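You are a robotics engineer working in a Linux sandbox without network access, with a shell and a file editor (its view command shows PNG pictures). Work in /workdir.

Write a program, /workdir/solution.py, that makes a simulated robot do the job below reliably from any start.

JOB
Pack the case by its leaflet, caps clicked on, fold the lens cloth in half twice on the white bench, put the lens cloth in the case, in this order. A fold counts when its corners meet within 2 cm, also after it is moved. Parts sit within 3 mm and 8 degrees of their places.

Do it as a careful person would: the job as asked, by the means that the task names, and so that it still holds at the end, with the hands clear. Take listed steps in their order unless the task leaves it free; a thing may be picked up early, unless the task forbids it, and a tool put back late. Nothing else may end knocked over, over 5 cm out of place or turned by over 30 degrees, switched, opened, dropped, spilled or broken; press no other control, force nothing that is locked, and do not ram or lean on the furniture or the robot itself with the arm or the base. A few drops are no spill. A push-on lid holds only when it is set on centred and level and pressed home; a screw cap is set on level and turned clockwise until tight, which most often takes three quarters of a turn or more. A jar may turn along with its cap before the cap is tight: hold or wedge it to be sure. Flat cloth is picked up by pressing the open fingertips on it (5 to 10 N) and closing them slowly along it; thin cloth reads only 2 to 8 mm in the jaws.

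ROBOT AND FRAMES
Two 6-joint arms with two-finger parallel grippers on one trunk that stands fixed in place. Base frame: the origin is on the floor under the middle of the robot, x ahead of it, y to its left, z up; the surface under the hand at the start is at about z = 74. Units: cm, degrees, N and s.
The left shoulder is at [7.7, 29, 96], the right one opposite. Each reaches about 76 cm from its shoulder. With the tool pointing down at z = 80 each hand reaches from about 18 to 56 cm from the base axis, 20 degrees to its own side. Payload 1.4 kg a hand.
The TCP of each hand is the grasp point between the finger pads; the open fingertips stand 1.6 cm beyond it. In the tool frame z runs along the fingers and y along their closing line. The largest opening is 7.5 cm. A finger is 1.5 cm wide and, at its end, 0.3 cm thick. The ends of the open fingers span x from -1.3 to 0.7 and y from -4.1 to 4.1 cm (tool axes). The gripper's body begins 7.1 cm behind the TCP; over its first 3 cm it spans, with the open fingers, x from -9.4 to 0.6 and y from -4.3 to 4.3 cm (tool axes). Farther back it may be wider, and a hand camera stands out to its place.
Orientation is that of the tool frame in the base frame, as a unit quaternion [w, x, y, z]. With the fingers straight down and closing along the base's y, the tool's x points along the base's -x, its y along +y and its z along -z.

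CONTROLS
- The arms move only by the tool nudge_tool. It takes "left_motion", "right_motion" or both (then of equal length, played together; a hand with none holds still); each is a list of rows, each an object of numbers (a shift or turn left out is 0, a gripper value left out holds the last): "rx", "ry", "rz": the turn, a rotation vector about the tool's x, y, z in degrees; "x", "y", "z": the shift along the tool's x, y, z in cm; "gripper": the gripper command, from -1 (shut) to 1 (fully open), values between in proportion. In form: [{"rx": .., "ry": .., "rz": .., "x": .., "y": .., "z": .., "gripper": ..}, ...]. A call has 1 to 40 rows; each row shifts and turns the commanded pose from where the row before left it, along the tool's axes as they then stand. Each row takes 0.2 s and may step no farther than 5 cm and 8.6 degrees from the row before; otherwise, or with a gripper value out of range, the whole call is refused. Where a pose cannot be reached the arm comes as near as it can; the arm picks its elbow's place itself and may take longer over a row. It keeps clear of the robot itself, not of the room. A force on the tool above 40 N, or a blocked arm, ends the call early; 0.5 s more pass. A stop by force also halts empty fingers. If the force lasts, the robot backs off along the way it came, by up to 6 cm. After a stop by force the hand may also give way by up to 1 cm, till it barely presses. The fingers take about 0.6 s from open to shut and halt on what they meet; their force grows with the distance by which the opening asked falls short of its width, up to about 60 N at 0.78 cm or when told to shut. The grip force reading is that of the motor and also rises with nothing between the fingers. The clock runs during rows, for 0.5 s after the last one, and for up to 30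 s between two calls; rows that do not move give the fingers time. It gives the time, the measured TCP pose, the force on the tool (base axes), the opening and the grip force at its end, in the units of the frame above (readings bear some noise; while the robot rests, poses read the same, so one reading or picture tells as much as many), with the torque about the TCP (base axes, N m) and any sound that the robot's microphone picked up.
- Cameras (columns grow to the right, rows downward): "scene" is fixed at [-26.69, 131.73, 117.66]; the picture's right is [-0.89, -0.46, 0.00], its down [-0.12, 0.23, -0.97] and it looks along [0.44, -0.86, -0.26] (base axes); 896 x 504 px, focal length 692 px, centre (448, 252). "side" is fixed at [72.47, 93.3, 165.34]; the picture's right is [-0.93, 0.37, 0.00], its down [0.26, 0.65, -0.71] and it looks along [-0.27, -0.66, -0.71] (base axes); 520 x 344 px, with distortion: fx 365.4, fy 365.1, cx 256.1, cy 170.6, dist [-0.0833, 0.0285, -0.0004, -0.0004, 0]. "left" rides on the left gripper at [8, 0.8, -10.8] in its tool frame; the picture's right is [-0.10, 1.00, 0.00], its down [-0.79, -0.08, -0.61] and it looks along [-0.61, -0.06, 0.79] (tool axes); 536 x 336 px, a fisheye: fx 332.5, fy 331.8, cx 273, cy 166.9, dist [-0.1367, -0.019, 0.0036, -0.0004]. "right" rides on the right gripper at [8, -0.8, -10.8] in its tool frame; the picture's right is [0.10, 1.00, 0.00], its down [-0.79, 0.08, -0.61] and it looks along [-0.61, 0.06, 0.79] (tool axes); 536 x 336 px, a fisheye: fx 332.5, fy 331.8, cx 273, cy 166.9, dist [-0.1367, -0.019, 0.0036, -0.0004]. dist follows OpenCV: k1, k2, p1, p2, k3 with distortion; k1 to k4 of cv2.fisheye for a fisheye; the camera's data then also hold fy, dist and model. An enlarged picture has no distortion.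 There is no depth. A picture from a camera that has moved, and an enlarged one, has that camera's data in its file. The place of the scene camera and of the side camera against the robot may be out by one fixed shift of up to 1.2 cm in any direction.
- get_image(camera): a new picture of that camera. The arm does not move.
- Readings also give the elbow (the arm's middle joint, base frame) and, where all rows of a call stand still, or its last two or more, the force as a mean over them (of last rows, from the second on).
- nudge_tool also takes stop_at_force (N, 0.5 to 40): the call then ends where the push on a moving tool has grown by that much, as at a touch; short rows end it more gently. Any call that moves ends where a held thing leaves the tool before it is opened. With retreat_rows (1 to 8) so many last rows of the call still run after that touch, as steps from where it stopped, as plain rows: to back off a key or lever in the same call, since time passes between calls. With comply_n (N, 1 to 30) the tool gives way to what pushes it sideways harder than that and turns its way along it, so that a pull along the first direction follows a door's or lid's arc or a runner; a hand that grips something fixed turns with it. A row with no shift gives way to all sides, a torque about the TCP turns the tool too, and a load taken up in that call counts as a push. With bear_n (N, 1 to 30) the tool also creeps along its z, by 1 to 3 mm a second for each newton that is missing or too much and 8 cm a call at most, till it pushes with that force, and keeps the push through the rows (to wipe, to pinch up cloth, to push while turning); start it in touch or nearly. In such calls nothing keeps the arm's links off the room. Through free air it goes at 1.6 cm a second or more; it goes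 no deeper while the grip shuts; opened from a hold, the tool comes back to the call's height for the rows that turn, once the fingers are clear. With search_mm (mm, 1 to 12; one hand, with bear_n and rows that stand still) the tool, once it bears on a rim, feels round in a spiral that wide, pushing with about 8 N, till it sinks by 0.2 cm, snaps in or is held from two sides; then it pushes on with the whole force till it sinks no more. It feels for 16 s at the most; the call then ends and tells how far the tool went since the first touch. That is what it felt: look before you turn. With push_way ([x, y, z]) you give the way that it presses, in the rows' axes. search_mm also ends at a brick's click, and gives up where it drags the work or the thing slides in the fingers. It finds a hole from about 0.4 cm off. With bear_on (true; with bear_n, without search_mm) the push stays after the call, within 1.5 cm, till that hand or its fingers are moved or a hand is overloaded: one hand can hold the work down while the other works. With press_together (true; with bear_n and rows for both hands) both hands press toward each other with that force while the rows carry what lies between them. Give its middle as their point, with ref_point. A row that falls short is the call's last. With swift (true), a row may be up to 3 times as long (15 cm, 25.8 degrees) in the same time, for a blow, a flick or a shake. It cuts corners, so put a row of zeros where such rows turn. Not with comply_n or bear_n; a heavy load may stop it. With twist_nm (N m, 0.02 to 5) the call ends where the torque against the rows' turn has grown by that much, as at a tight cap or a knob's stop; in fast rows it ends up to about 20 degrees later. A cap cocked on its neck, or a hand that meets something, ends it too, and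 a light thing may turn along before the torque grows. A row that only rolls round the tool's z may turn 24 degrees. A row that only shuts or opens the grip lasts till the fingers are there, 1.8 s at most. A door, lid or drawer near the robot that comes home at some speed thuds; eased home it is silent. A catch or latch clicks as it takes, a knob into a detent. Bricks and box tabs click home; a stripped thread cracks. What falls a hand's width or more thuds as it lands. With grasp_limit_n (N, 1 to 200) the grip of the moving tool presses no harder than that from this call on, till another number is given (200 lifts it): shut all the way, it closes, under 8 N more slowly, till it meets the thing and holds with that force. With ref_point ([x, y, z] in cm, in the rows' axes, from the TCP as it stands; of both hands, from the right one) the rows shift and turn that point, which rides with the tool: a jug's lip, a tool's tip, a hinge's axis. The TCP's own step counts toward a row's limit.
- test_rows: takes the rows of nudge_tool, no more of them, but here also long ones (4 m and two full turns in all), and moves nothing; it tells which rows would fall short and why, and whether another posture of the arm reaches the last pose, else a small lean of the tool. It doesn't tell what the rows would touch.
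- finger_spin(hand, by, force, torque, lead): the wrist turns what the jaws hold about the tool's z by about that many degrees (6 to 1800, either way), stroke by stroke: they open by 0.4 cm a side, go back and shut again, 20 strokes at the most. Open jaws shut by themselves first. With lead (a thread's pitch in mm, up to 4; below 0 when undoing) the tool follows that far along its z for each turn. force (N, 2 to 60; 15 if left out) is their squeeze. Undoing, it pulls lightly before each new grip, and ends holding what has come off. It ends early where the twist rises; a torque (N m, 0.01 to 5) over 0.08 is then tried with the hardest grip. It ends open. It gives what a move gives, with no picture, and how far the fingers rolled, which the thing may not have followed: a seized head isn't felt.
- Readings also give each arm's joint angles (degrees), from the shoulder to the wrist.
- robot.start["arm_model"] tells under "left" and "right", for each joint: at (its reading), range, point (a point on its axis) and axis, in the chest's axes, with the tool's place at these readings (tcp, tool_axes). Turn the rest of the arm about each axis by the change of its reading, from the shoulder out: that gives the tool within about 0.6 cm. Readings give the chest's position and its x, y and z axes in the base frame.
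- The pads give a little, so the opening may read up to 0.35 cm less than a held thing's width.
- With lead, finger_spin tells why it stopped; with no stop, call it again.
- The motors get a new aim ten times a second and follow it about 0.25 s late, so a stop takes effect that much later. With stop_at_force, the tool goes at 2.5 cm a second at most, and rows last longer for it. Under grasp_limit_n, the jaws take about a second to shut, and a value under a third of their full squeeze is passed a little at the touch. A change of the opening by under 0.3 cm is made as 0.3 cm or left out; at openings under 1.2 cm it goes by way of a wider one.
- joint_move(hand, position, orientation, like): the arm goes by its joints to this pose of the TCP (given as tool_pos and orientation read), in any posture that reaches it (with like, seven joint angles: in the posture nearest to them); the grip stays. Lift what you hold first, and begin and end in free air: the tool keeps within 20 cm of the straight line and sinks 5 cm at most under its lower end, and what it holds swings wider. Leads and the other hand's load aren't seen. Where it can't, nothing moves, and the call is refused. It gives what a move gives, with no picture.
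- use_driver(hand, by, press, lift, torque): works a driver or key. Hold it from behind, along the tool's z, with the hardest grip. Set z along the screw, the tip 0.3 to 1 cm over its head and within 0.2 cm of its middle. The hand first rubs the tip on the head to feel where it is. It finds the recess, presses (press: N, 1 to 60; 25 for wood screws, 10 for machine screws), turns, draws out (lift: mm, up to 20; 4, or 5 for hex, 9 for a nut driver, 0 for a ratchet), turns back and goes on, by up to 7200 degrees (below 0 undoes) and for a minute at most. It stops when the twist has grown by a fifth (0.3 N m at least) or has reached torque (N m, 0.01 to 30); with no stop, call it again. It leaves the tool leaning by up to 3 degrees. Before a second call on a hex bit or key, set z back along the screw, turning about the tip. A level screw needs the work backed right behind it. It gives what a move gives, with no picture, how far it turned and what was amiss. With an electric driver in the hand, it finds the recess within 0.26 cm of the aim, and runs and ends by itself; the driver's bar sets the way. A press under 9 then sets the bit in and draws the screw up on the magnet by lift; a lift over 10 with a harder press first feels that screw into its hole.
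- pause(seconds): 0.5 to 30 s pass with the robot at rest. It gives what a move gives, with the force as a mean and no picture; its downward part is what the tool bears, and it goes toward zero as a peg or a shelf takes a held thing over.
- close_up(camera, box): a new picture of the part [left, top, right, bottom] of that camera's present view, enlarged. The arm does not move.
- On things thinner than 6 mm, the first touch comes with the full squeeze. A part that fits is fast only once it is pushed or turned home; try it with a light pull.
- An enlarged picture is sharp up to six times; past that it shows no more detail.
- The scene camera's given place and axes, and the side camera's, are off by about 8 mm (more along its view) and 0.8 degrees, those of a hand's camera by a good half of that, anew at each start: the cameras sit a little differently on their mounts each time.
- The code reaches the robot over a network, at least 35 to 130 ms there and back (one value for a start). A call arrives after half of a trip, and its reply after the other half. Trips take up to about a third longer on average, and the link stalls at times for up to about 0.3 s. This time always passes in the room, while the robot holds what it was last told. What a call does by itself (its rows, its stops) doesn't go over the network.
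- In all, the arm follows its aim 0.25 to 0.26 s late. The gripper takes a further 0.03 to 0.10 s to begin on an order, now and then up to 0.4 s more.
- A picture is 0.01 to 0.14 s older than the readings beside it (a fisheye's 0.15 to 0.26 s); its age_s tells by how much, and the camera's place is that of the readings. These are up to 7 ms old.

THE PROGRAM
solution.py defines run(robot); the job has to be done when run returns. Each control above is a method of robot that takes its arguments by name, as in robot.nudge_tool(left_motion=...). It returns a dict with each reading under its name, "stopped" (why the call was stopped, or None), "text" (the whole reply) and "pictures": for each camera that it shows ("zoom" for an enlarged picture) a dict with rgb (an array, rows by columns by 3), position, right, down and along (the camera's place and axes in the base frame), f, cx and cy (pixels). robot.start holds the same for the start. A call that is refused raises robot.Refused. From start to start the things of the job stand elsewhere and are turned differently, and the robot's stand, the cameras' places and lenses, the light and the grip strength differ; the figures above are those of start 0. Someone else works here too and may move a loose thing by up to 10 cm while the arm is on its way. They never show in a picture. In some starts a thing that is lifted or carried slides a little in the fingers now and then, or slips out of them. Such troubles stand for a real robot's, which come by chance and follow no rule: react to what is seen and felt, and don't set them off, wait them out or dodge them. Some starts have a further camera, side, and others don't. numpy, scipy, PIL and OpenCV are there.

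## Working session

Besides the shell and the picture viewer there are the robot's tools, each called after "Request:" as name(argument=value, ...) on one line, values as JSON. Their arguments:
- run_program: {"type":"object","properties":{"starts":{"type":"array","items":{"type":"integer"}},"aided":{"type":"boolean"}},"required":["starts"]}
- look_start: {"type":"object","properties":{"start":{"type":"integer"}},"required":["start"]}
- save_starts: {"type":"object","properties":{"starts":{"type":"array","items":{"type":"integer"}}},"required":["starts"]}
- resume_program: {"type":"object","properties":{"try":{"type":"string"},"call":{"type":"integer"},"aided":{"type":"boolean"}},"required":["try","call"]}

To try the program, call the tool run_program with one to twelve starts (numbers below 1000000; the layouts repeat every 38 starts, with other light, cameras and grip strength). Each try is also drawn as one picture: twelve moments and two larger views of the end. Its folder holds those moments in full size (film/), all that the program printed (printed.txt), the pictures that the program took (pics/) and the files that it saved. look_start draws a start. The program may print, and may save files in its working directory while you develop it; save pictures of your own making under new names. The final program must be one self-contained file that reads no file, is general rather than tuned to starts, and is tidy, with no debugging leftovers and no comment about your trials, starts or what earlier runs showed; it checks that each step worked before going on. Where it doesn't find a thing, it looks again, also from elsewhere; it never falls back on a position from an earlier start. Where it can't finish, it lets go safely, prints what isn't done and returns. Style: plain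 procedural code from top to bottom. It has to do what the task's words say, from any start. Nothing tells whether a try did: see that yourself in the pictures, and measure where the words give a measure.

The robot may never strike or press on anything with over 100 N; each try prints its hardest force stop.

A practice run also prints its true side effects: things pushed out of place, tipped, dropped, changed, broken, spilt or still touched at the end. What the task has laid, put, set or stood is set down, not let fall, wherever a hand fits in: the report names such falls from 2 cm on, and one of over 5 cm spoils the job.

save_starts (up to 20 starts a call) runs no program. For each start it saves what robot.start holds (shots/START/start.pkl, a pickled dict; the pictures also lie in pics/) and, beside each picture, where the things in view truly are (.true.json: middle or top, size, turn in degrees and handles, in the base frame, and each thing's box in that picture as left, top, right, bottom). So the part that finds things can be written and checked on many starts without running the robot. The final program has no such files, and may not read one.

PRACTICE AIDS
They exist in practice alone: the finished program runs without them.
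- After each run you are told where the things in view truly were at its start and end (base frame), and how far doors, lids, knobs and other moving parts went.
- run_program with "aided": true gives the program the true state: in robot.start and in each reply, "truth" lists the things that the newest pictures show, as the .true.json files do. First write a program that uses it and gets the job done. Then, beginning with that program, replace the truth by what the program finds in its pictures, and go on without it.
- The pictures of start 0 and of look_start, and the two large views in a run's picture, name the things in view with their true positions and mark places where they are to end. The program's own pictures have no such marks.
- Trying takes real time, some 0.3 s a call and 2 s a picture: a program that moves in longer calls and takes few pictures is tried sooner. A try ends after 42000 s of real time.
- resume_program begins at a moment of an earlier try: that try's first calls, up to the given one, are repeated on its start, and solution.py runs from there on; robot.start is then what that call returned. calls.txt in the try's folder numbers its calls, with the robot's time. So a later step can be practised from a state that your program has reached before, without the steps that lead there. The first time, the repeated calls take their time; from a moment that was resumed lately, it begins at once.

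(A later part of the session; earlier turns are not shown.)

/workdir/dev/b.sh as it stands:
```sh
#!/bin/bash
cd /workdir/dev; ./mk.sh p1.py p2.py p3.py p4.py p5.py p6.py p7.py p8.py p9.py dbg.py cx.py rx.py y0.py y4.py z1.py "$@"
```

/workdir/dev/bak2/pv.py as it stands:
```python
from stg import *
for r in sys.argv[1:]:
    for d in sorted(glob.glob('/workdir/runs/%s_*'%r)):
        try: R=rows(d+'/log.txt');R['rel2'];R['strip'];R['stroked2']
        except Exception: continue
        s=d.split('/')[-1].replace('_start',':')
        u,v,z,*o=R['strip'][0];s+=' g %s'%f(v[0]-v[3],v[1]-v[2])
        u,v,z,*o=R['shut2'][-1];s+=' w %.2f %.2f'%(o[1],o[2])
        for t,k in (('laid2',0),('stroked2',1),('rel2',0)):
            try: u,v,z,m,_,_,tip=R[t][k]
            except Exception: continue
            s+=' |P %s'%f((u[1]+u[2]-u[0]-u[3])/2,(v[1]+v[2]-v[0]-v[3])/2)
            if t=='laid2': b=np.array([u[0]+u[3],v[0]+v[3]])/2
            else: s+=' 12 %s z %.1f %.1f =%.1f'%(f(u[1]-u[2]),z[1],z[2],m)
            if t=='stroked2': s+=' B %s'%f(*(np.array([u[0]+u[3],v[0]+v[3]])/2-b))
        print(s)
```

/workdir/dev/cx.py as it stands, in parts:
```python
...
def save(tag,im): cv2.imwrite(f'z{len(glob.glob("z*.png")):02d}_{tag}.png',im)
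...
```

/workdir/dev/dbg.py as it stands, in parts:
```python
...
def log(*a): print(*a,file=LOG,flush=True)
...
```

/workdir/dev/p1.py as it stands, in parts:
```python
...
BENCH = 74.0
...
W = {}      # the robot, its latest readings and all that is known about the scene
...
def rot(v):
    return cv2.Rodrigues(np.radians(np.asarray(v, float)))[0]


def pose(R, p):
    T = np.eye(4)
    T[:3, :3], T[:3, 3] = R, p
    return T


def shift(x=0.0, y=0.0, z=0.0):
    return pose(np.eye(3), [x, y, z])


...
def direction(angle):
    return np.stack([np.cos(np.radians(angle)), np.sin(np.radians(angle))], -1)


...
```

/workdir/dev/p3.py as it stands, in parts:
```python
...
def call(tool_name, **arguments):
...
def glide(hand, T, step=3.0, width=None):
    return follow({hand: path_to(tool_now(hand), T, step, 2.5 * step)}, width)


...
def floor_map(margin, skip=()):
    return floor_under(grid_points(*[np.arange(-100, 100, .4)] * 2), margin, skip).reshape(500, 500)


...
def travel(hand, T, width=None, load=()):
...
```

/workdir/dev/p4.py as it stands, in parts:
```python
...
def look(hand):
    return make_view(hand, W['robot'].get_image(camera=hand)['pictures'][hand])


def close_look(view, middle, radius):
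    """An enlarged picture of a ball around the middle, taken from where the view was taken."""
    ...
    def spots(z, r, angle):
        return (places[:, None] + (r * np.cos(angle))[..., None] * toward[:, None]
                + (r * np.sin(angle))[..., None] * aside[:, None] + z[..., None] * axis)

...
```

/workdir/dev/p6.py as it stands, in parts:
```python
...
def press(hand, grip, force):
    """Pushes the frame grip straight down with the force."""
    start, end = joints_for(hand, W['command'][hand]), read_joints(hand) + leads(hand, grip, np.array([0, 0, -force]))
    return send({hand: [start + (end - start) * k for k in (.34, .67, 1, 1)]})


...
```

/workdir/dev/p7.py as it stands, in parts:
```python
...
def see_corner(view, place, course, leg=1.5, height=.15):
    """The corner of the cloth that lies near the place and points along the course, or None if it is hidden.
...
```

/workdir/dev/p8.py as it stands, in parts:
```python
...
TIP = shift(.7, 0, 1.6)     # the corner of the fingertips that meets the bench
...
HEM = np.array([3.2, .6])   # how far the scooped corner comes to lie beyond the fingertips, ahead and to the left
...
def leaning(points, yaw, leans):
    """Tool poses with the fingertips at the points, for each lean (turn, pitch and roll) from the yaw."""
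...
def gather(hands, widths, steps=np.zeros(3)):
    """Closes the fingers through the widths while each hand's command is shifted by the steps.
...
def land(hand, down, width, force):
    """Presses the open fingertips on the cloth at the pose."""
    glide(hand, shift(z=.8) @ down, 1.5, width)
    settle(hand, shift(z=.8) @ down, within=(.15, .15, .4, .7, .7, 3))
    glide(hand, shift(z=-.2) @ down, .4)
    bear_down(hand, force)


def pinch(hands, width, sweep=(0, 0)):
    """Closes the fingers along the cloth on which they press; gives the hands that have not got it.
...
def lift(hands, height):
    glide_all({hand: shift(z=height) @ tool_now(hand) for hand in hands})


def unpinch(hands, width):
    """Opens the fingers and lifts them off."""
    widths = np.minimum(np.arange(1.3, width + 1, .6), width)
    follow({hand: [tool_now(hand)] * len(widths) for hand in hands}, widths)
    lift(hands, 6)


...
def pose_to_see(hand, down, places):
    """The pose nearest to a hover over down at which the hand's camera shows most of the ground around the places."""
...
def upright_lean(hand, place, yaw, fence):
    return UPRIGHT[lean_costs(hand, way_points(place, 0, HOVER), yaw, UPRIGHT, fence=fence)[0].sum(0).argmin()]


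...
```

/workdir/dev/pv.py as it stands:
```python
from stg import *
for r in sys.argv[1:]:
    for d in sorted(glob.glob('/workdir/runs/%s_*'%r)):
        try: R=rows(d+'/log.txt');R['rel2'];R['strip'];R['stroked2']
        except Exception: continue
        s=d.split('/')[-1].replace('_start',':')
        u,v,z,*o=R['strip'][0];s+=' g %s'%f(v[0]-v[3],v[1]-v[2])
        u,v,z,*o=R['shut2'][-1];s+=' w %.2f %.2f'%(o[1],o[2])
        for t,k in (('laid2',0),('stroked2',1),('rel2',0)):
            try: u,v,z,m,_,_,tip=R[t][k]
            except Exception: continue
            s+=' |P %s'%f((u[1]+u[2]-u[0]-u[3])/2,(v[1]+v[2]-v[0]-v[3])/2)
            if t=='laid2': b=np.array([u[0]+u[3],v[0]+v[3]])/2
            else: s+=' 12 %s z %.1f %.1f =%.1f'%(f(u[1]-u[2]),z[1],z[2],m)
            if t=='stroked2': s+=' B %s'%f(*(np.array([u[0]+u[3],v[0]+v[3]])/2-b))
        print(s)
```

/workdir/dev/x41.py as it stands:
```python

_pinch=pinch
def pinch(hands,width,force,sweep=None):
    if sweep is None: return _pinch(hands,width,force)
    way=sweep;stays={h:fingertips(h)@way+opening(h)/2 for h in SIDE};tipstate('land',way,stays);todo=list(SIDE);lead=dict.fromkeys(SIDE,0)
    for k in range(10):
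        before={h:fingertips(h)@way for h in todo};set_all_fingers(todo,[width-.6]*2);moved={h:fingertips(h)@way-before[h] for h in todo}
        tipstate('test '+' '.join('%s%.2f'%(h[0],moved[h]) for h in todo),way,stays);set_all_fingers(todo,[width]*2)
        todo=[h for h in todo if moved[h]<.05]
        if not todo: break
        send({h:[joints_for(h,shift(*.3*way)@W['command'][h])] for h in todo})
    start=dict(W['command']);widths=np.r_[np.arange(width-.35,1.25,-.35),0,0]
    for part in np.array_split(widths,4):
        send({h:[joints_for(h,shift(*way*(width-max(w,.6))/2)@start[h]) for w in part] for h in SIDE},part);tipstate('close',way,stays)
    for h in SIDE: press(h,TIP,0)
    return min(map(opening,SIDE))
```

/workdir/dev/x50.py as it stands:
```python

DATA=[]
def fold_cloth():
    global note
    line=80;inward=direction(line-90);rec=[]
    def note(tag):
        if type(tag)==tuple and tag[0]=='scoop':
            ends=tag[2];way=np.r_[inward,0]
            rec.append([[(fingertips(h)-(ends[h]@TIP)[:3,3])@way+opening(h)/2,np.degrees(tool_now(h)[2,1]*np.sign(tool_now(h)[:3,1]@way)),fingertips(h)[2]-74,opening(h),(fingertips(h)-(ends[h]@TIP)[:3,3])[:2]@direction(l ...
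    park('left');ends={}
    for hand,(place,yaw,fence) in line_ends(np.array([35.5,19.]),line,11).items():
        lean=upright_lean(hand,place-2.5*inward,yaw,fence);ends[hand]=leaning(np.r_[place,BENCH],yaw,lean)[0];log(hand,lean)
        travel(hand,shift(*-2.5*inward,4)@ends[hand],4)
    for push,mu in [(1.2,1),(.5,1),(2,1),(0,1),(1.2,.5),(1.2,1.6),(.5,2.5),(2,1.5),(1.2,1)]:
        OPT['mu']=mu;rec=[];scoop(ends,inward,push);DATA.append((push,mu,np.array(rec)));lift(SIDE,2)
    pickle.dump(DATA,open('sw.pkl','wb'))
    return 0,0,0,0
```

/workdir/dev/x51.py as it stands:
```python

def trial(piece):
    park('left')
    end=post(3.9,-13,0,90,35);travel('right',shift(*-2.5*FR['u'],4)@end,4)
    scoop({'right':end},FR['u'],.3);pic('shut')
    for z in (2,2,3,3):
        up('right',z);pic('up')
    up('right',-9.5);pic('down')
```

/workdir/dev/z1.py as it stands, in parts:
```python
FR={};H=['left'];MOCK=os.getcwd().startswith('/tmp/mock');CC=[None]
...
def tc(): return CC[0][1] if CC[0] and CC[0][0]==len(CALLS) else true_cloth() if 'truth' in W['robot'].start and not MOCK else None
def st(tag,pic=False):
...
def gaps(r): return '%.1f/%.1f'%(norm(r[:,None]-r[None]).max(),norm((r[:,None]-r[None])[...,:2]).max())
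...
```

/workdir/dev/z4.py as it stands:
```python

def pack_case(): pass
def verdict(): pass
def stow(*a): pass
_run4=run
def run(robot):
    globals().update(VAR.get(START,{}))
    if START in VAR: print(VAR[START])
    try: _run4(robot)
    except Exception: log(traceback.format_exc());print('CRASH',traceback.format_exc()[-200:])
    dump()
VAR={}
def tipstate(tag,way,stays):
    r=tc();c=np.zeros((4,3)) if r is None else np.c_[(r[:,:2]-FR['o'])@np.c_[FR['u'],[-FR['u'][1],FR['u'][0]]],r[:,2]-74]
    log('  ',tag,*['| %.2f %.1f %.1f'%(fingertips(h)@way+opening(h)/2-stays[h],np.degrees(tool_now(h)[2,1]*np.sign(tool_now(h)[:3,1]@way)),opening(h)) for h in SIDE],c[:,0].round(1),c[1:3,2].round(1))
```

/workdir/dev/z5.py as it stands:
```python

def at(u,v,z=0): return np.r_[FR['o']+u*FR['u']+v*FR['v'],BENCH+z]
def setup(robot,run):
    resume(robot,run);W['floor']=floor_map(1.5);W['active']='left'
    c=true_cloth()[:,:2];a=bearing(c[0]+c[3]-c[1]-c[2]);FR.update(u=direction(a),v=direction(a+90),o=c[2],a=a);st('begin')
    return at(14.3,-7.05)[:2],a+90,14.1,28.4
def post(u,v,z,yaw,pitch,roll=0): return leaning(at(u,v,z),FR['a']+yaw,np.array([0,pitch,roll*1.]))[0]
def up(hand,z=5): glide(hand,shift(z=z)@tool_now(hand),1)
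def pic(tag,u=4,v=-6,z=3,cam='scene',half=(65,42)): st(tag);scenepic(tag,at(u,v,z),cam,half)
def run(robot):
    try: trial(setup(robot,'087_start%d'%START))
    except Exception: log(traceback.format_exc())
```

```bash
cd /workdir/dev; python3 pv.py 094 095 096 097 | cut -c1-170
```

```text
094:1315 g +.7 -.1 w 0.27 0.27 |P -3.0 -.4 |P +.4 -.2 12 +.8 z 1.1 1.3 =1.5 B -.1 +.2 |P +.3 -.2 12 +.9 z 1.0 0.7 =1.4
094:1334 g +.9 -.1 w 0.25 0.47 |P -4.3 +.7 |P -2.0 +1.0 12 +1.0 z 1.5 1.4 =4.4 B +.0 +1.1 |P -1.7 +1.3 12 +1.1 z 1.5 1.1 =4.3
094:1335 g +.3 -.1 w 0.24 0.24 |P -3.4 -.6 |P +.2 -.2 12 +1.1 z 0.9 1.2 =1.3 B -.2 +.7 |P +.4 -.2 12 +.7 z 0.9 0.8 =1.3
094:1341 g +.5 -.1 w 0.35 0.26 |P -3.0 -.3 |P +.6 +.3 12 +1.0 z 1.1 1.4 =2.0 B +.0 +.1 |P +.9 +.4 12 +.6 z 1.0 1.1 =2.1
094:1360 g -.3 -.4 w 0.18 0.27 |P -4.8 +.7 |P -1.4 +1.4 12 +2.1 z 1.2 0.4 =4.5 B +.1 +.9 |P -1.5 +1.5 12 +2.5 z 1.2 0.3 =4.8
094:1372 g +.4 +.0 w 0.24 0.24 |P -3.3 -.2 |P -.2 +.2 12 +1.0 z 1.1 1.5 =1.6 B +.0 +.4 |P +.1 +.3 12 +.6 z 1.1 1.1 =1.4
094:1373 g +.2 +.0 w 0.26 0.26 |P -3.9 -.7 |P -.9 -.4 12 +1.5 z 1.3 1.7 =2.7 B -.4 +1.5 |P -.8 -.3 12 +1.2 z 1.2 1.1 =2.2
094:1379 g +.0 -.0 w 0.18 0.27 |P -3.3 -.2 |P +.0 +.5 12 +2.3 z 0.1 0.8 =2.5 B +.1 +.2 |P +.5 +.8 12 +1.6 z 0.2 0.8 =2.1
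094:1398 g +.1 -.3 w 0.27 0.41 |P -3.0 -.1 |P +.1 +.3 12 +.9 z 1.1 1.4 =1.5 B -.1 +.2 |P +.3 +.5 12 +.8 z 1.0 1.0 =1.5
095:1410 g +.9 -.1 w 0.25 0.39 |P -3.4 -.6 |P +.0 -.3 12 +1.0 z 1.1 1.3 =1.5 B +.0 +.0 |P +.3 -.3 12 +1.0 z 1.1 1.0 =1.6
095:1411 g +.3 -1.3 w 0.20 0.29 |P -3.3 -1.0 |P -.6 -.5 12 +.1 z 0.3 0.8 =1.3 B +.5 +.2 |P -.6 -.3 12 +.4 z 0.3 0.5 =1.2
095:1417 g +.9 -2.2 w 0.20 0.73 |P -3.5 -1.0 |P +.8 -.5 12 +3.0 z 0.9 1.3 =3.6 B -.1 +.4 |P +1.2 -.6 12 +2.3 z 0.9 0.8 =3.6
095:1429 g +.9 -.1 w 0.13 0.27 |P -3.5 -.2 |P -1.1 -.3 12 +.7 z 0.2 0.8 =1.8 B +.6 +1.3 |P -1.1 -.2 12 +.8 z 0.2 0.7 =1.8
095:1436 g -.9 -.2 w 0.83 0.26 |P -7.5 -5.4 |P -4.9 -5.4 12 +10.8 z 1.0 0.6 =15.6 B +.1 +.2 |P -3.7 -5.5 12 +9.8 z 0.6 0.5 =14.6
095:1448 g +.8 -.0 w 0.24 0.39 |P -3.2 -.1 |P -.3 +.2 12 +.8 z 1.1 1.3 =1.5 B +.1 +.4 |P -.1 +.2 12 +.9 z 1.1 0.9 =1.4
095:1452 g +.0 +.1 w 0.14 0.41 |P -3.5 -.2 |P +.0 -.5 12 +.1 z 0.8 1.1 =1.2 B -.1 -.1 |P +.1 -.5 12 +.2 z 0.9 1.1 =1.1
095:1455 g +.8 -.0 w 0.45 0.25 |P -3.2 +.1 |P -.3 +.3 12 +.6 z 1.1 1.3 =1.5 B -.1 +.6 |P -.1 +.3 12 +.4 z 1.1 1.4 =1.5
095:1474 g -.2 -.2 w 0.20 0.25 |P -3.2 -.5 |P -.2 -.2 12 +.7 z 1.1 1.1 =1.2 B -.1 +.5 |P +.3 -.0 12 +.5 z 0.7 0.5 =0.9
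096:2016 g +.6 -.2 w 0.24 0.24 |P -3.0 -.9 |P +.2 -.9 12 +.4 z 1.3 0.9 =1.8 B +.0 +.8 |P +.4 -.8 12 +.5 z 1.1 0.8 =1.7
096:2021 g +.7 -3.2 w 0.16 0.25 |P -4.0 -2.0 |P +.6 -1.9 12 +2.1 z 0.1 1.4 =4.5 B +.0 +.0 |P +.9 -1.8 12 +1.9 z 0.1 0.8 =4.6
096:2028 g -.3 -.3 w 0.19 0.24 |P -3.4 -.1 |P -.3 +.3 12 +.7 z 1.3 1.2 =1.6 B +.0 +.0 |P +.0 +.4 12 +.6 z 1.0 0.8 =1.1
096:2031 g +1.0 -.1 w 0.19 0.27 |P -3.2 -1.1 |P +.4 -.9 12 +.7 z 1.2 1.3 =1.9 B -.2 +1.2 |P +.6 -.7 12 +.7 z 1.2 1.0 =1.9
096:2033 g +.6 -.2 w 0.30 0.25 |P -3.5 -.8 |P -.4 -.4 12 +1.0 z 1.3 1.4 =1.6 B -.5 +.9 |P -.8 -1.3 12 +1.4 z 1.0 1.6 =2.6
096:2038 g +.6 -.0 w 0.27 0.26 |P -3.2 -.5 |P +.0 -.2 12 +.6 z 1.0 1.2 =1.2 B -.5 +1.3 |P +.2 -.2 12 +.5 z 1.0 1.2 =1.2
096:2040 g +.9 -.2 w 0.28 0.88 |P -3.0 -.1 |P -.9 +.7 12 +.6 z 1.6 2.0 =2.6 B +.1 -.2 |P -.4 +.9 12 +.6 z 1.4 1.7 =2.3
096:2041 g +.4 -2.1 w 0.15 0.65 |P -3.8 -5.6 |P -1.3 -5.9 12 -4.3 z 0.2 1.1 =11.8 B -.1 +.4 |P -1.0 -5.8 12 -4.9 z 0.2 0.6 =11.8
096:2045 g -.1 -.2 w 0.19 0.26 |P -2.9 -0.9 |P +.2 -.6 12 +1.0 z 1.4 1.3 =1.8 B +.0 +.1 |P +.4 -.6 12 +1.1 z 1.1 0.6 =1.8
097:2056 g +1.0 +.4 w 0.21 0.36 |P -3.1 -.6 |P -.0 -.9 12 +.3 z 1.3 1.4 =2.4 B -.2 +1.1 |P +.2 -1.0 12 +.0 z 1.2 1.1 =2.4
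097:2063 g +.5 -.0 w 0.22 0.19 |P -3.3 -.5 |P -.5 -.1 12 +.1 z 1.6 1.4 =1.7 B -.2 +1.1 |P -.1 -.7 12 +.8 z 1.0 0.5 =1.4
097:2082 g -.1 -.3 w 0.29 0.38 |P -3.3 -.4 |P -.4 +.2 12 +.8 z 1.2 0.7 =1.2 B -.0 +.0 |P -.2 +.4 12 +.7 z 0.8 0.5 =0.9
097:2094 g -2.5 -.1 w 0.23 0.30 |P -5.0 +.1 |P -1.9 +.3 12 +2.4 z 0.9 0.3 =4.8 B +1.2 +.3 |P -1.3 +1.1 12 +2.8 z 1.0 0.1 =4.7
097:2101 g +.5 +.1 w 0.24 0.28 |P -5.0 -.2 |P -.6 -.4 12 +4.0 z 0.8 0.7 =4.0 B +.1 +.8 |P -.5 -.3 12 +3.4 z 0.8 0.7 =3.5
097:2120 g +.3 -.5 w 0.09 0.58 |P -11.8 -4.2 |P -2.5 -.2 12 +1.1 z 0.3 1.4 =3.5 B +.1 -.1 |P -2.6 -.2 12 +1.1 z 0.3 1.4 =3.5
097:2158 g +.0 -.4 w 0.20 0.44 |P -3.0 -.3 |P +.3 +.3 12 +.7 z 1.1 1.2 =1.4 B -.0 +.2 |P +.4 +.2 12 +.7 z 1.0 1.0 =1.4
```

```bash
cd /workdir/dev; cat > z8.py <<'EOF'

FR['pics']=()
def stow(piece,course):
    FR['follow']=0;hand='left';W['floor']=floor_map(.8);out=direction(piece[1]-45);o3=np.r_[out,0]
    for gape,stop in STEPS:
        c=tc()
        if c is None: c=np.c_[spots(piece,[1]*4,[1]*4),[74]*4]
        else: c=c+OFF[0]
        corner=c[:,:2].mean(0);corner=corner+out*((c[:,:2]-corner)@out).max()
        place=corner+(.8-gape/2)*out;yaw=piece[1]-135
        down=leaning(np.r_[place,BENCH],yaw,upright_lean(hand,place,yaw,(0,np.inf))*[0,1,1])[0]
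        travel(hand,pose_to_see(hand,down,[corner]),4);v=look(hand);seen=see_corner(v,corner,piece[1]-45,height=.5);log('corner',corner,seen)
        z=close_look(v,np.r_[corner-2*out,74.5],6);save('c',(z['image']*z['white']).clip(0,255).astype(np.uint8)[...,::-1])
        glide(hand,shift(z=4)@down)
        tip=(down@TIP)[:3,3];land(hand,pose(rot(4.5*np.r_[-out[1],out[0],0]),tip)@shift(*-tip)@down,gape,6);st('on')
        if stop:
            widths=np.linspace(gape,stop,10);gather([hand],widths,np.c_[np.outer((gape-widths)/2+1.3,-out),(widths-gape)/20]);press(hand,TIP,0);st('gath');lift([hand],6)
        else: pinch([hand],gape,-out);st('gath');unpinch([hand],1.6)
        r=st('off');call('pause',seconds=10);r=st('off')
        if r is not None: print('>',gaps(r),end=' ')
    glide(hand,shift(z=9)@down,width=6);v=look(hand);z=close_look(v,np.r_[corner-2*out,74.5],6);save('c',(z['image']*z['white']).clip(0,255).astype(np.uint8)[...,::-1])
OFF=[np.zeros(3)]
STEPS=((6,3),(5,0))
VAR={s:dict(HEM=HEM-p) for s,p in zip((2215,2208,2234,2253,2246,2272),((-2,0),(2,0),(0,1.8),(0,-1.5),(-1.5,-1.5),(1.5,1.5)))}
EOF
./b.sh z4.py z8.py; timeout 550 python3 mock.py 11; tail -3 /tmp/mock/log.txt
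```

```text
MOCK 11 done 104 calls 270 s sim 57 s real
corner [47.6  20.85] None
cost look at the cloth 0.5
corner [47.6  20.85] None
```

Request:
run_program(starts=[2215,2208,2234,2253,2246,2272], aided=true)

```text
start 2215: the program ran to its end; ended at 357 s after 183 calls; force stops 0; side effects: none; picture: runs/100_start2215/film.png
truly, at the start (base frame, cm): polish tin middle [38.0, -22.0, 75.6], turned -149.0 degrees; eye loupe middle [39.4, -46.9, 75.8], turned -65.0 degrees; lens brush middle [28.4, -19.5, 77.8], turned 173.0 degrees; dust blower middle [30.0, -39.6, 78.6], turned -156.0 degrees; swab tube middle [38.0, -32.6, 77.5], turned -173.0 degrees; lens cleaner middle [34.2, -14.1, 78.1], turned 105.0 degrees; cleaner cap middle [33.0, -5.1, 75.3], turned 153.0 degrees; swab cap middle [38.8, -6.2, 74.7], turned -56.0 degrees; polish cap middle [29.2, -28.3, 74.6], turned 79.0 degrees; lens cloth middle [51.2, 20.3, 74.0], its own corners [[39.4, 37.3, 74.1], [34.4, 9.7, 74.1], [62.2, 4.1, 74.1], [67.3, 31.7, 74.1]], 100% lying open; white bench top [59.0, -6.5, 74.0], turned -90.0 degrees; case top [53.0, -30.9, 74.5], turned -90.0 degrees; blue case middle [53.0, -24.5, 75.2], turned -90.0 degrees
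truly, at the end (base frame, cm): polish tin middle [38.0, -22.0, 75.6], turned -149.0 degrees; eye loupe middle [39.4, -46.9, 75.8], turned -65.0 degrees; lens brush middle [28.4, -19.5, 77.8], turned 173.0 degrees; dust blower middle [30.0, -39.6, 78.6], turned -156.0 degrees; swab tube middle [38.0, -32.6, 77.5], turned -173.0 degrees; lens cleaner middle [34.2, -14.1, 78.1], turned 105.0 degrees; cleaner cap middle [33.0, -5.1, 75.3], turned 153.0 degrees; swab cap middle [38.8, -6.2, 74.7], turned -56.0 degrees; polish cap middle [29.2, -28.3, 74.6], turned 79.0 degrees; lens cloth middle [39.8, 14.7, 74.4], its own corners [[45.5, 24.4, 74.1], [41.0, 24.5, 75.4], [37.1, 9.5, 75.1], [45.2, 22.3, 74.1]], 33% lying open; white bench top [59.0, -6.5, 74.0], turned -90.0 degrees; case top [53.0, -30.9, 74.5], turned -90.0 degrees
{'HEM': array([5.2, 0.6])}
fold 1 gap 1.3 0.9 shear -0.7 -0.7 rel2 18.6/18.5 > 18.2/18.1 > 17.1/17.1 Not done: parking the hand, as there is no free way for the left hand.

start 2208: the program ran to its end; ended at 366 s after 175 calls; force stops 0; side effects: none; picture: runs/100_start2208/film.png
truly, at the start (base frame, cm): polish tin middle [31.2, -34.3, 75.6], turned -82.0 degrees; eye loupe middle [37.9, -22.4, 75.8], turned -93.0 degrees; lens brush middle [37.7, -28.2, 77.8], turned 51.0 degrees; dust blower middle [34.0, -43.2, 78.6], turned 106.0 degrees; swab tube middle [38.0, -8.8, 77.5], turned -84.0 degrees; lens cleaner middle [29.7, -26.4, 78.1], turned -116.0 degrees; cleaner cap middle [36.3, -3.0, 75.3], turned 171.0 degrees; swab cap middle [28.4, -4.0, 74.7], turned -64.0 degrees; polish cap middle [29.4, -19.3, 74.6], turned -78.0 degrees; lens cloth middle [47.6, 25.7, 74.0], its own corners [[33.2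, 40.5, 74.1], [32.8, 12.4, 74.1], [61.1, 11.4, 74.1], [61.6, 39.5, 74.1]], 100% lying open; white bench top [59.0, -1.5, 74.0], turned -90.0 degrees; case top [53.0, -25.9, 74.5], turned -90.0 degrees; blue case middle [53.0, -19.5, 75.2], turned -90.0 degrees
truly, at the end (base frame, cm): polish tin middle [31.2, -34.3, 75.6], turned -82.0 degrees; eye loupe middle [37.9, -22.4, 75.8], turned -93.0 degrees; lens brush middle [37.7, -28.2, 77.8], turned 51.0 degrees; dust blower middle [34.0, -43.2, 78.6], turned 106.0 degrees; swab tube middle [38.0, -8.8, 77.5], turned -84.0 degrees; lens cleaner middle [29.7, -26.4, 78.1], turned -116.0 degrees; cleaner cap middle [36.3, -3.0, 75.3], turned 171.0 degrees; swab cap middle [28.4, -4.0, 74.7], turned -64.0 degrees; polish cap middle [29.4, -19.3, 74.6], turned -78.0 degrees; lens cloth middle [45.0, 21.1, 74.4], its own corners [[50.4, 27.6, 74.1], [52.2, 26.5, 74.1], [53.0, 26.7, 75.1], [49.2, 26.8, 74.0]], 30% lying open; white bench top [59.0, -1.5, 74.0], turned -90.0 degrees; case top [53.0, -25.9, 74.5], turned -90.0 degrees; lamp hood middle [47.5, 78.0, 76.8], turned -90.0 degrees
{'HEM': array([1.2, 0.6])}
fold 1 gap 0.7 -0.1 shear -0.9 -0.8 rel2 4.5/4.5 > 4.2/4.1 > 4.0/3.8

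start 2234: the program ran to its end; ended at 347 s after 170 calls; force stops 0; side effects: none; picture: runs/100_start2234/film.png
truly, at the start (base frame, cm): polish tin middle [40.2, -47.1, 75.6], turned -83.0 degrees; eye loupe middle [38.0, -30.1, 75.8], turned 155.0 degrees; lens brush middle [36.6, -22.4, 77.8], turned -58.0 degrees; dust blower middle [31.2, -43.0, 78.6], turned -77.0 degrees; swab tube middle [24.5, -21.0, 77.5], turned 141.0 degrees; lens cleaner middle [35.8, -13.5, 78.1], turned 143.0 degrees; cleaner cap middle [41.7, -3.5, 75.3], turned -29.0 degrees; swab cap middle [30.8, -3.3, 74.7], turned 1.0 degrees; polish cap middle [30.8, -22.9, 74.6], turned -96.0 degrees; lens cloth middle [46.5, 15.8, 74.0], its own corners [[27.8, 24.5, 74.1], [37.6, -1.7, 74.1], [64.3, 7.4, 74.1], [54.6, 33.8, 74.1]], 100% lying open; white bench top [59.0, -6.5, 74.0], turned -90.0 degrees; case top [53.0, -30.9, 74.5], turned -90.0 degrees; blue case middle [53.0, -24.5, 75.2], turned -90.0 degrees
truly, at the end (base frame, cm): polish tin middle [40.2, -47.1, 75.6], turned -83.0 degrees; eye loupe middle [38.0, -30.1, 75.8], turned 155.0 degrees; lens brush middle [36.6, -22.4, 77.8], turned -58.0 degrees; dust blower middle [31.2, -43.0, 78.6], turned -77.0 degrees; swab tube middle [24.5, -21.0, 77.5], turned 141.0 degrees; lens cleaner middle [35.8, -13.5, 78.1], turned 143.0 degrees; cleaner cap middle [41.7, -3.5, 75.3], turned -29.0 degrees; swab cap middle [30.8, -3.3, 74.7], turned 1.0 degrees; polish cap middle [30.8, -22.9, 74.6], turned -96.0 degrees; lens cloth middle [37.0, 18.8, 74.5], its own corners [[41.7, 25.4, 74.3], [40.4, 26.9, 75.4], [40.2, 27.2, 75.0], [41.8, 25.5, 74.1]], 28% lying open; white bench top [59.0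, -6.5, 74.0], turned -90.0 degrees; case top [53.0, -30.9, 74.5], turned -90.0 degrees; lamp hood middle [47.5, 73.0, 76.8], turned -90.0 degrees; spot lens middle [37.5, 76.5, 74.5], turned -90.0 degrees
{'HEM': array([ 3.2, -1.2])}
fold 1 gap 0.4 -0.4 shear -0.1 -0.3 rel2 2.4/2.3 > 2.8/2.8 > 2.5/2.3

start 2253: the program ran to its end; ended at 362 s after 173 calls; force stops 0; side effects: none; picture: runs/100_start2253/film.png
truly, at the start (base frame, cm): polish tin middle [38.0, -22.0, 75.6], turned -149.0 degrees; eye loupe middle [39.4, -46.9, 75.8], turned -65.0 degrees; lens brush middle [28.4, -19.5, 77.8], turned 173.0 degrees; dust blower middle [30.0, -39.6, 78.6], turned -156.0 degrees; swab tube middle [38.0, -32.6, 77.5], turned -173.0 degrees; lens cleaner middle [34.2, -14.1, 78.1], turned 105.0 degrees; cleaner cap middle [33.0, -5.1, 75.3], turned 153.0 degrees; swab cap middle [38.8, -6.2, 74.7], turned -56.0 degrees; polish cap middle [29.2, -28.3, 74.6], turned 79.0 degrees; lens cloth middle [51.2, 20.3, 74.0], its own corners [[39.4, 37.3, 74.1], [34.4, 9.7, 74.1], [62.2, 4.1, 74.1], [67.3, 31.7, 74.1]], 100% lying open; white bench top [59.0, -6.5, 74.0], turned -90.0 degrees; case top [53.0, -30.9, 74.5], turned -90.0 degrees; blue case middle [53.0, -24.5, 75.2], turned -90.0 degrees; leaflet middle [78.4, -24.5, 87.3], turned -92.0 degrees
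truly, at the end (base frame, cm): polish tin middle [38.0, -22.0, 75.6], turned -149.0 degrees; eye loupe middle [39.4, -46.9, 75.8], turned -65.0 degrees; lens brush middle [28.4, -19.5, 77.8], turned 173.0 degrees; dust blower middle [30.0, -39.6, 78.6], turned -156.0 degrees; swab tube middle [38.0, -32.6, 77.5], turned -173.0 degrees; lens cleaner middle [34.2, -14.1, 78.1], turned 105.0 degrees; cleaner cap middle [33.0, -5.1, 75.3], turned 153.0 degrees; swab cap middle [38.8, -6.2, 74.7], turned -56.0 degrees; polish cap middle [29.2, -28.3, 74.6], turned 79.0 degrees; lens cloth middle [39.2, 15.1, 74.4], its own corners [[42.3, 23.6, 75.2], [43.0, 22.6, 76.0], [40.8, 21.5, 76.7], [41.4, 22.1, 74.1]], 27% lying open; white bench top [59.0, -6.5, 74.0], turned -90.0 degrees; case top [53.0, -30.9, 74.5], turned -90.0 degrees; lamp hood middle [47.5, 73.0, 76.8], turned -90.0 degrees
{'HEM': array([3.2, 2.1])}
fold 1 gap 0.7 0.2 shear -0.5 -0.4 rel2 3.5/3.1 > 2.7/2.2 > 3.0/2.6

start 2246: the program ran to its end; ended at 362 s after 161 calls; force stops 0; side effects: none; picture: runs/100_start2246/film.png
truly, at the start (base frame, cm): polish tin middle [31.2, -34.3, 75.6], turned -82.0 degrees; eye loupe middle [37.9, -22.4, 75.8], turned -93.0 degrees; lens brush middle [37.7, -28.2, 77.8], turned 51.0 degrees; dust blower middle [34.0, -43.2, 78.6], turned 106.0 degrees; swab tube middle [38.0, -8.8, 77.5], turned -84.0 degrees; lens cleaner middle [29.7, -26.4, 78.1], turned -116.0 degrees; cleaner cap middle [36.3, -3.0, 75.3], turned 171.0 degrees; swab cap middle [28.4, -4.0, 74.7], turned -64.0 degrees; polish cap middle [29.4, -19.3, 74.6], turned -78.0 degrees; lens cloth middle [47.6, 25.7, 74.0], its own corners [[33.2, 40.5, 74.1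], [32.8, 12.4, 74.1], [61.1, 11.4, 74.1], [61.6, 39.5, 74.1]], 100% lying open; white bench top [59.0, -1.5, 74.0], turned -90.0 degrees; case top [53.0, -25.9, 74.5], turned -90.0 degrees; blue case middle [53.0, -19.5, 75.2], turned -90.0 degrees
truly, at the end (base frame, cm): polish tin middle [31.2, -34.3, 75.6], turned -82.0 degrees; eye loupe middle [39.0, -16.2, 75.8], turned -91.0 degrees; lens brush middle [37.7, -28.2, 77.8], turned 51.0 degrees; dust blower middle [34.0, -43.2, 78.6], turned 106.0 degrees; swab tube middle [38.0, -8.8, 77.5], turned -84.0 degrees; lens cleaner middle [29.7, -26.4, 78.1], turned -116.0 degrees; cleaner cap middle [36.3, -3.0, 75.3], turned 171.0 degrees; swab cap middle [28.4, -4.0, 74.7], turned -64.0 degrees; polish cap middle [29.4, -19.3, 74.6], turned -78.0 degrees; lens cloth middle [43.4, 17.0, 74.4], its own corners [[51.1, 22.8, 74.4], [49.7, 21.1, 75.4], [49.4, 21.6, 75.3], [50.7, 22.1, 74.1]], 28% lying open; white bench top [59.0, -1.5, 74.0], turned -90.0 degrees; case top [53.0, -25.9, 74.5], turned -90.0 degrees; lamp hood middle [47.5, 78.0, 76.8], turned -90.0 degrees
{'HEM': array([4.7, 2.1])}
fold 1 gap 0.7 -0.0 shear -0.6 -0.5 rel2 2.8/2.7 > 1.8/1.6 > 2.4/2.2

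start 2272: the program ran to its end; ended at 368 s after 169 calls; force stops 0; side effects: none; picture: runs/100_start2272/film.png
truly, at the start (base frame, cm): polish tin middle [40.2, -47.1, 75.6], turned -83.0 degrees; eye loupe middle [38.0, -30.1, 75.8], turned 155.0 degrees; lens brush middle [36.6, -22.4, 77.8], turned -58.0 degrees; dust blower middle [31.2, -43.0, 78.6], turned -77.0 degrees; swab tube middle [24.5, -21.0, 77.5], turned 141.0 degrees; lens cleaner middle [35.8, -13.5, 78.1], turned 143.0 degrees; cleaner cap middle [41.7, -3.5, 75.3], turned -29.0 degrees; swab cap middle [30.8, -3.3, 74.7], turned 1.0 degrees; polish cap middle [30.8, -22.9, 74.6], turned -96.0 degrees; lens cloth middle [46.5, 15.8, 74.0], its own corners [[27.8, 24.5, 74.1], [37.6, -1.7, 74.1], [64.3, 7.4, 74.1], [54.6, 33.8, 74.1]], 100% lying open; white bench top [59.0, -6.5, 74.0], turned -90.0 degrees; case top [53.0, -30.9, 74.5], turned -90.0 degrees; blue case middle [53.0, -24.5, 75.2], turned -90.0 degrees
truly, at the end (base frame, cm): polish tin middle [40.2, -47.1, 75.6], turned -83.0 degrees; eye loupe middle [38.0, -30.1, 75.8], turned 155.0 degrees; lens brush middle [36.6, -22.4, 77.8], turned -58.0 degrees; dust blower middle [31.2, -43.0, 78.6], turned -77.0 degrees; swab tube middle [24.5, -21.0, 77.5], turned 141.0 degrees; lens cleaner middle [35.8, -13.5, 78.1], turned 143.0 degrees; cleaner cap middle [41.7, -3.5, 75.3], turned -29.0 degrees; swab cap middle [30.8, -3.3, 74.7], turned 1.0 degrees; polish cap middle [30.8, -22.9, 74.6], turned -96.0 degrees; lens cloth middle [39.7, 16.8, 74.5], its own corners [[41.4, 25.4, 74.2], [40.8, 24.9, 75.0], [39.2, 24.7, 77.0], [41.3, 24.6, 74.1]], 28% lying open; white bench top [59.0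, -6.5, 74.0], turned -90.0 degrees; case top [53.0, -30.9, 74.5], turned -90.0 degrees; lamp hood middle [47.5, 73.0, 76.8], turned -90.0 degrees; spot lens middle [37.5, 76.5, 74.5], turned -90.0 degrees
{'HEM': array([ 1.7, -0.9])}
fold 1 gap 0.3 -0.2 shear -0.5 -0.3 rel2 2.1/1.8 > 2.9/2.5 > 3.6/2.3
```

```bash
cd /workdir/dev; python3 pv.py 100; for s in 2215 2208 2253; do grep -E "^(strip|landed2|shut2|lifted2|way2|laid2)" ../runs/100_start$s/log.txt | tr -s ' ' | cut -c1-125; done; python3 - <<'EOF'
import cv2,glob,numpy as np
rows=[]
for d in sorted(glob.glob('/workdir/runs/100_*')):
    rows.append(np.vstack([cv2.resize(cv2.imread(f),(230,230)) for f in sorted(glob.glob(d+'/z*_c.png'))[:3]]))
cv2.imwrite('/workdir/v/a.png',np.hstack(rows))
EOF
```

```text
100:2208 g +.7 -.1 w 0.15 0.23 |P -.8 -.5 |P +3.5 +.0 12 +.5 z 0.3 1.1 =4.4 B +.0 +.1 |P +3.8 +.3 12 +.2 z 0.3 0.7 =4.5
100:2215 g +1.3 +.9 w 0.14 0.35 |P -8.9 -4.7 |P -7.0 -5.8 12 +6.6 z 1.3 1.4 =18.1 B +.7 +.5 |P -7.6 -6.1 12 +6.1 z 1.3 1.2 =18.6
100:2234 g +.4 -.4 w 0.19 0.26 |P -3.5 +1.9 |P -1.6 +1.6 12 +.5 z 1.9 1.0 =2.9 B +.5 +1.6 |P -1.1 +1.6 12 +.3 z 1.7 0.3 =2.4
100:2246 g +.8 -.0 w 0.39 0.26 |P -5.0 -1.7 |P -1.5 -1.6 12 +1.0 z 1.2 1.3 =3.2 B +.0 +.0 |P -1.2 -1.5 12 +.8 z 1.0 1.0 =2.8
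100:2253 g +.7 +.2 w 0.48 0.43 |P -3.1 -1.9 |P -.6 -1.5 12 +1.2 z 1.7 1.8 =3.0 B +2.2 +.1 |P -1.4 -1.6 12 +1.1 z 1.7 1.7 =3.5
100:2272 g +.2 -.2 w 0.22 0.28 |P -1.8 +1.5 |P +.5 +1.9 12 +1.1 z 0.9 1.2 =2.7 B +.2 +1.1 |P -.6 +.6 12 +.5 z 1.1 1.2 =2.1
strip u [28.9 0.7 0. 28.2] v [ 1.1 0.9 0. -0.2] z [0.2 0.1 0.1 0.1] max 28.9 w 7.5 7.49 [11.5 1.6 16.4] 83
landed2 u [28.9 0.7 0. 28.2] v [ 1.1 1.1 0. -0.2] z [0.2 0.1 0.1 0.1] max 28.9 w 4.69 4.68 [ 1.1 0.6 -0.4] 99
shut2 u [28.1 2.7 0.1 27.8] v [ 1.8 0.9 -0.4 -0.2] z [0.1 0.1 0.1 0.1] max 28.1 w 0.14 0.35 [ 2.5 0.4 -0.4] 105
lifted2 u [28. 3.4 0. 27.8] v [ 2. 0.8 -1.5 -0.2] z [0.1 4.3 0.1 0.1] max 28.2 w 0.14 0.22 [3.3 0.4 3.8] 107
way2 u [14.5 -1.1 -5. 14.1] v [ 4.4 0.7 -10.7 1.4] z [ 0.1 10.8 3.5 0.1] max 24.9 w 0.14 0.22 [-1.1 0.4 10.2] 109
laid2 u [16.6 10.3 3.5 15.1] v [ 4. 4. -8.3 1. ] z [0.1 1.2 1.8 0.1] max 18.1 w 0.14 0.22 [10.2 3.5 0.8] 123
strip u [29. 0.8 0. 28.1] v [ 0.3 -0.1 0. -0.4] z [0.2 0.2 0.1 0.1] max 29.0 w 7.49 7.49 [ 11.8 -12. 16.2] 78
landed2 u [29. 0.8 0. 28.1] v [ 0.3 -0.1 0. -0.4] z [0.2 0.2 0.1 0.1] max 29.0 w 4.67 4.67 [ 0.3 -0.3 -0.3] 99
shut2 u [28.2 2.6 2.6 27.7] v [ 0.6 -0.5 -0.2 -0.2] z [0.2 1.6 0.2 0.1] max 25.6 w 0.15 0.23 [ 1.6 -0.4 -0.3] 105
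lifted2 u [28.2 3.5 3.6 27.7] v [ 0.6 -0.4 -0.1 -0.2] z [0.2 5.5 4. 0.1] max 25.3 w 0.15 0.23 [ 2.5 -0.3 3.6] 107
way2 u [15.7 -0.7 -0.7 15.3] v [ 0.6 -0.7 -0.4 -0.1] z [ 0.2 12.3 10.9 0.1] max 20.4 w 0.15 0.23 [-1.5 -0.7 10.3] 109
laid2 u [16.6 15.2 15.3 15.4] v [ 0.4 -0.5 -0.2 -0.2] z [0.2 2.5 1.1 0.1] max 2.8 w 0.15 0.23 [14.3 -0.5 0.5] 121
strip u [28.6 0.4 0. 28.1] v [ 0.4 0.2 0. -0.3] z [0.2 0.1 0.1 0.1] max 28.6 w 7.49 7.49 [ 15.3 -13.7 16.7] 77
landed2 u [28.6 0.4 0. 28.1] v [ 0.4 0.2 0. -0.3] z [0.2 0.1 0.1 0.1] max 28.6 w 4.68 4.68 [ 1.3 -0.2 0.2] 92
shut2 u [28.2 2.9 2.9 27.8] v [ 0.5 0. -0.4 -0.2] z [0.2 0.5 0.1 0.1] max 25.3 w 0.48 0.43 [ 2.9 -0.7 0.2] 98
lifted2 u [28. 3.5 3.6 27.8] v [ 0.5 -0.1 -0.5 -0.2] z [0.2 4.5 4.1 0.1] max 24.9 w 0.26 0.41 [ 3.6 -0.7 4.3] 100
way2 u [14.7 -1. -0.9 14.5] v [ 1.9 0.1 -0.2 1.1] z [ 0.2 10.4 9.9 0.1] max 18.8 w 0.26 0.41 [-0.7 -0.6 10.1] 102
laid2 u [14.8 11.5 11.6 14.5] v [ 1.9 -0.2 -0.6 1.1] z [0.2 1.3 0.9 0.1] max 4.1 w 0.26 0.41 [11.6 -0.9 0.9] 118
```

View /workdir/v/a.png

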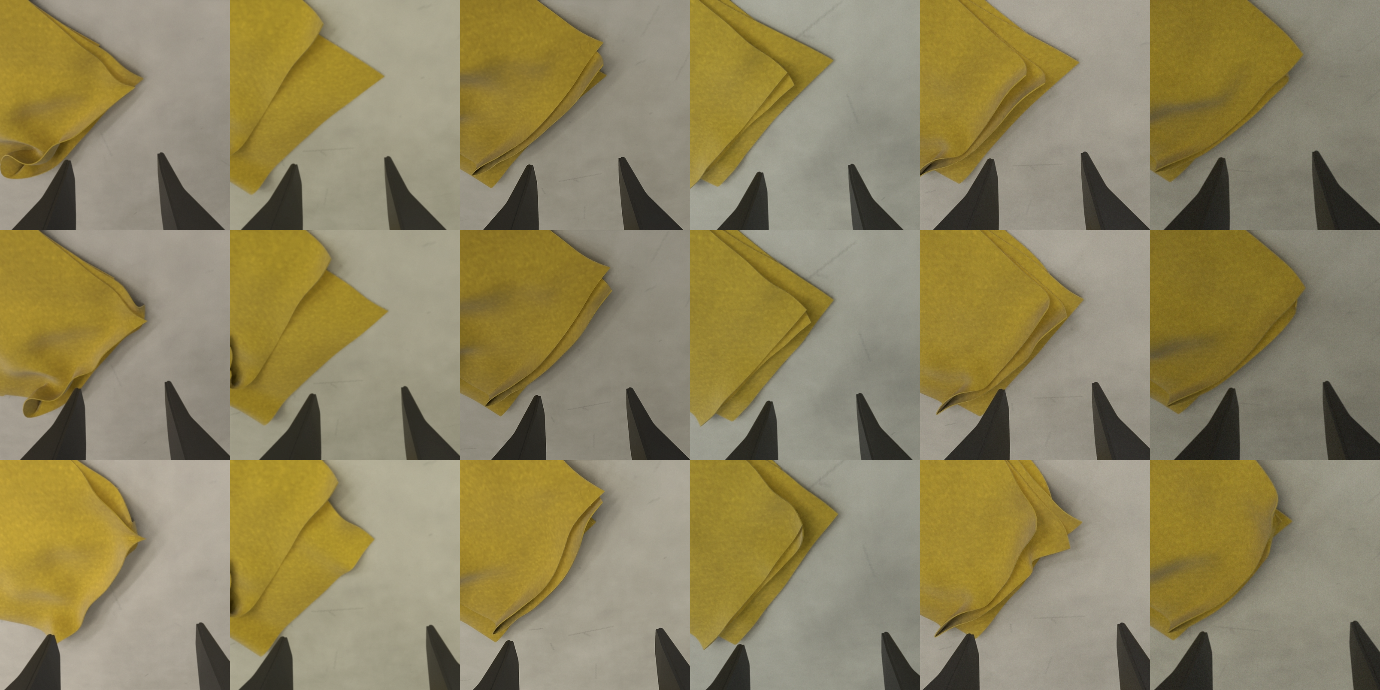

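```bash
cd /workdir/dev; ls -lt --time-style=+%d.%H:%M x*.py y*.py p8_*.py e?.py g?.py k1.py r?.py | awk '{printf "%s %s; ", $6,$7}'; echo; for f in p8_old.py p8_sfold.py p8_v{2..11}.py; do echo "== $f"; grep -h '^    """' $f | sort -u > /tmp/a; cat /tmp/seen 2>/dev/null | sort -u > /tmp/b; grep -h '^    """' p8.py >> /tmp/b; sort -u -o /tmp/b /tmp/b; comm -23 /tmp/a /tmp/b | cut -c8-150 | grep -iE "fold|layer|face|hang|corner|strip"; cat /tmp/a >> /tmp/seen; done; rm /tmp/seen
```

```text
04.09:27 p8_v12.py; 04.08:22 p8_v11.py; 04.07:04 x60.py; 04.07:03 rt.py; 04.06:43 p8_v10.py; 04.06:42 gp.py; 04.05:47 x52.py; 04.05:42 x51.py; 04.05:36 x50.py; 04.05:36 p8_v9.py; 04.05:16 p8_v8.py; 04.04:59 x41.py; 04.04:55 x40.py; 04.04:42 y4.py; 04.02:15 x32.py; 03.23:28 x31.py; 03.22:49 y3.py; 03.22:47 x26.py; 03.22:43 x30.py; 03.22:26 p8_v7.py; 03.22:04 e1.py; 03.21:48 x29.py; 03.21:37 p8_v6.py; 03.21:17 x28.py; 03.16:26 p8_v5.py; 03.16:16 ed.py; 03.15:50 x27.py; 03.15:02 rx.py; 03.13:47 x25.py; 03.12:30 x24.py; 03.12:29 p8_sfold.py; 03.12:08 x23.py; 03.11:52 p8_v4.py; 03.11:04 y2.py; 03.10:53 x22.py; 03.10:52 p8_v3.py; 03.10:43 x21.py; 03.10:33 x20.py; 03.10:26 x19.py; 03.10:15 x18.py; 03.09:59 x17.py; 03.09:59 y1.py; 03.09:44 x16.py; 03.09:42 p8_v2.py; 03.09:36 x15.py; 03.09:17 x14.py; 03.09:17 y0.py; 03.09:08 x13.py; 03.08:46 x12.py; 03.08:22 x11.py; 03.08:22 p8_old.py; 03.08:05 x10.py; 03.07:11 x9.py; 03.06:37 x8.py; 03.06:23 x7.py; 03.06:12 x6.py; 03.05:36 x5.py; 03.05:29 x4.py; 03.04:53 x3.py; 03.04:43 x2.py; 03.04:32 x1.py; 03.04:05 e5.py; 03.04:04 r2.py; 03.04:01 r1.py; 03.03:52 g2.py; 03.03:51 g1.py; 03.03:50 e4.py; 03.03:49 k1.py; 03.03:46 e3.py; 03.03:29 e2.py; 
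== p8_old.py
Lifts the cloth by its midline, so that the halves hang together, and draws it down flat on the bench."""
== p8_sfold.py
Draws the folded cloth by its closed corner, which points along the course, into the bay."""
Lifts the cloth by its near corners, lays its free half down and brings the held corners back onto the others."""
Looks down on a corner of the cloth's near end and gives the pose for a pinch beside it."""
Slides the flat cloth to where both hands reach its near corners; tells whether that was needed."""
The cost of laying the hanging cloth down so that the fingertips finish around the end."""
The cost of pinching both corners at the near end of a cloth with each of these middles."""
Where the fingertips end the second fold, and on what line: near the robot and the case."""
== p8_v2.py
For each straight lean the cost of laying the folded cloth in the bay, and how: place, yaw and side."""
Lifts the cloth by both ends of its midline, so that the halves hang together, and draws it down flat."""
Lifts the pinched cloth till it hangs, takes it to the way's start and draws it down along the way."""
Lifts the strip by its middle, so that its halves hang together, and draws it down flat."""
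Pinches the folded cloth beside its last crease, which is on the right of the line, and lays it in the bay."""
Place and yaw of each hand when they face each other over the span."""
Where to lay the cloth after the first fold: where the fingertips end, their line, and the cloth's side of it."""
== p8_v3.py
Where to lay the cloth after the first fold, so that both hands reach it for the second: fingertips and line."""
== p8_v4.py
Looks down on a place at the cloth's side and gives the pose for a pinch there, midway between two corners.
Where the fingertips end the second fold, and on what line: near the robot, with the crease toward it."""
== p8_v5.py
Presses the fingertips on the very edge: on the crease, or on the lower layer's hem beside the upper layer."""
== p8_v6.py
For each of the PULLS and each middle of a strip, the cost of laying its near end on its far end."""
Scoops up the strip's near end at both corners and lays it on the far end."""
== p8_v7.py
Scoops up the strip's near end at both corners, lays it on the far end and strokes it flat."""
== p8_v8.py
Scoops up both layers of the strip's near end at its corners. Gives the leans and the left hand's inset."""
== p8_v9.py
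Gathers all layers at an edge of the cloth: one finger sweeps in over the bench while the other stays over the cloth.
Pinches the four layers at the packet's open corner from the side, so that their tips come to lie together."""
Scoops up both layers of the strip's near end. Gives the leans, and the left hand's place from its corner."""
== p8_v10.py
== p8_v11.py
```

```bash
cd /workdir/dev; wc -c x29.py x31.py x32.py x40.py x41.py x5?.py x60.py z3.py z5.py; for f in x40.py x41.py x50.py x51.py x52.py x60.py z3.py z5.py; do echo "== $f"; grep -oE "^def \w+|st\('[a-z0-9]+'|uv\(f?'[^']+'" $f | tr '\n' ' '; echo; done; sed -n '/^def fold_second/,/^# ---/p' p8_v7.py | tail -22
```

```text
 4216 x29.py
  266 x31.py
 2908 x32.py
  564 x40.py
 1005 x41.py
  987 x50.py
  248 x51.py
 2343 x52.py
 1898 x60.py
  715 z3.py
  694 z5.py
15844 total
== x40.py
def run st('pin' st('down' st('back' st('free' 
== x41.py
def pinch 
== x50.py
def fold_cloth 
== x51.py
def trial 
== x52.py
def uvz def fold_second def run 
== x60.py
def closing def fold_first 
== z3.py
def at def setup st('begin' def post def down_at def up 
== z5.py
def at def setup st('begin' def post def up def pic def run 
    note('way2')
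    far = spots(piece, 1, 1) + [-PULL, 1.3] @ axes
    for along, aside, z in (-5, 1.5, 5), (-2.5, 1.5, 2.7), (0, .5, 1.8), (0, 0, OPT['endz']):
        end = far + [along - OPT['hook'], aside - inset - OPT['side']] @ axes - span / 2 * direction(line + turn)
        move_line(np.r_[end, BENCH + z], line + turn, span, leans, STRICT)
        seen = see_corner(look('left'), far, line - 45) if aside else None
        note(('aim', 'far', far, seen, inset))
        far = far if seen is None else seen
        other = see_corner(look('right'), far - width * axes[1], line - 135, height=1.2) if aside and not along else None
        turn = turn if other is None else np.clip(bearing(far - other) - line, -6, 6)
    note('laid2')
    for along, z in (OPT['dip'], .7), (OPT['dip'], -.4), (OPT['dip'], .8), (OPT['dip'] + 1.5, 1.3):
        move_line(np.r_[end + (along + 1.5) * axes[0], BENCH + z], line + turn, span, leans, STRICT, 3)
        note('stroked2')
    move_line(np.r_[end + 6 * axes[0], BENCH + 7], line + turn, span + 2, leans)
    note('rel2')
    park('right')
    W['active'] = 'left'
    return far - [length / 4, width / 2] @ axes, line, width, length / 2


# ---------------------------------------------------------------- bringing the folded cloth into the case
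```

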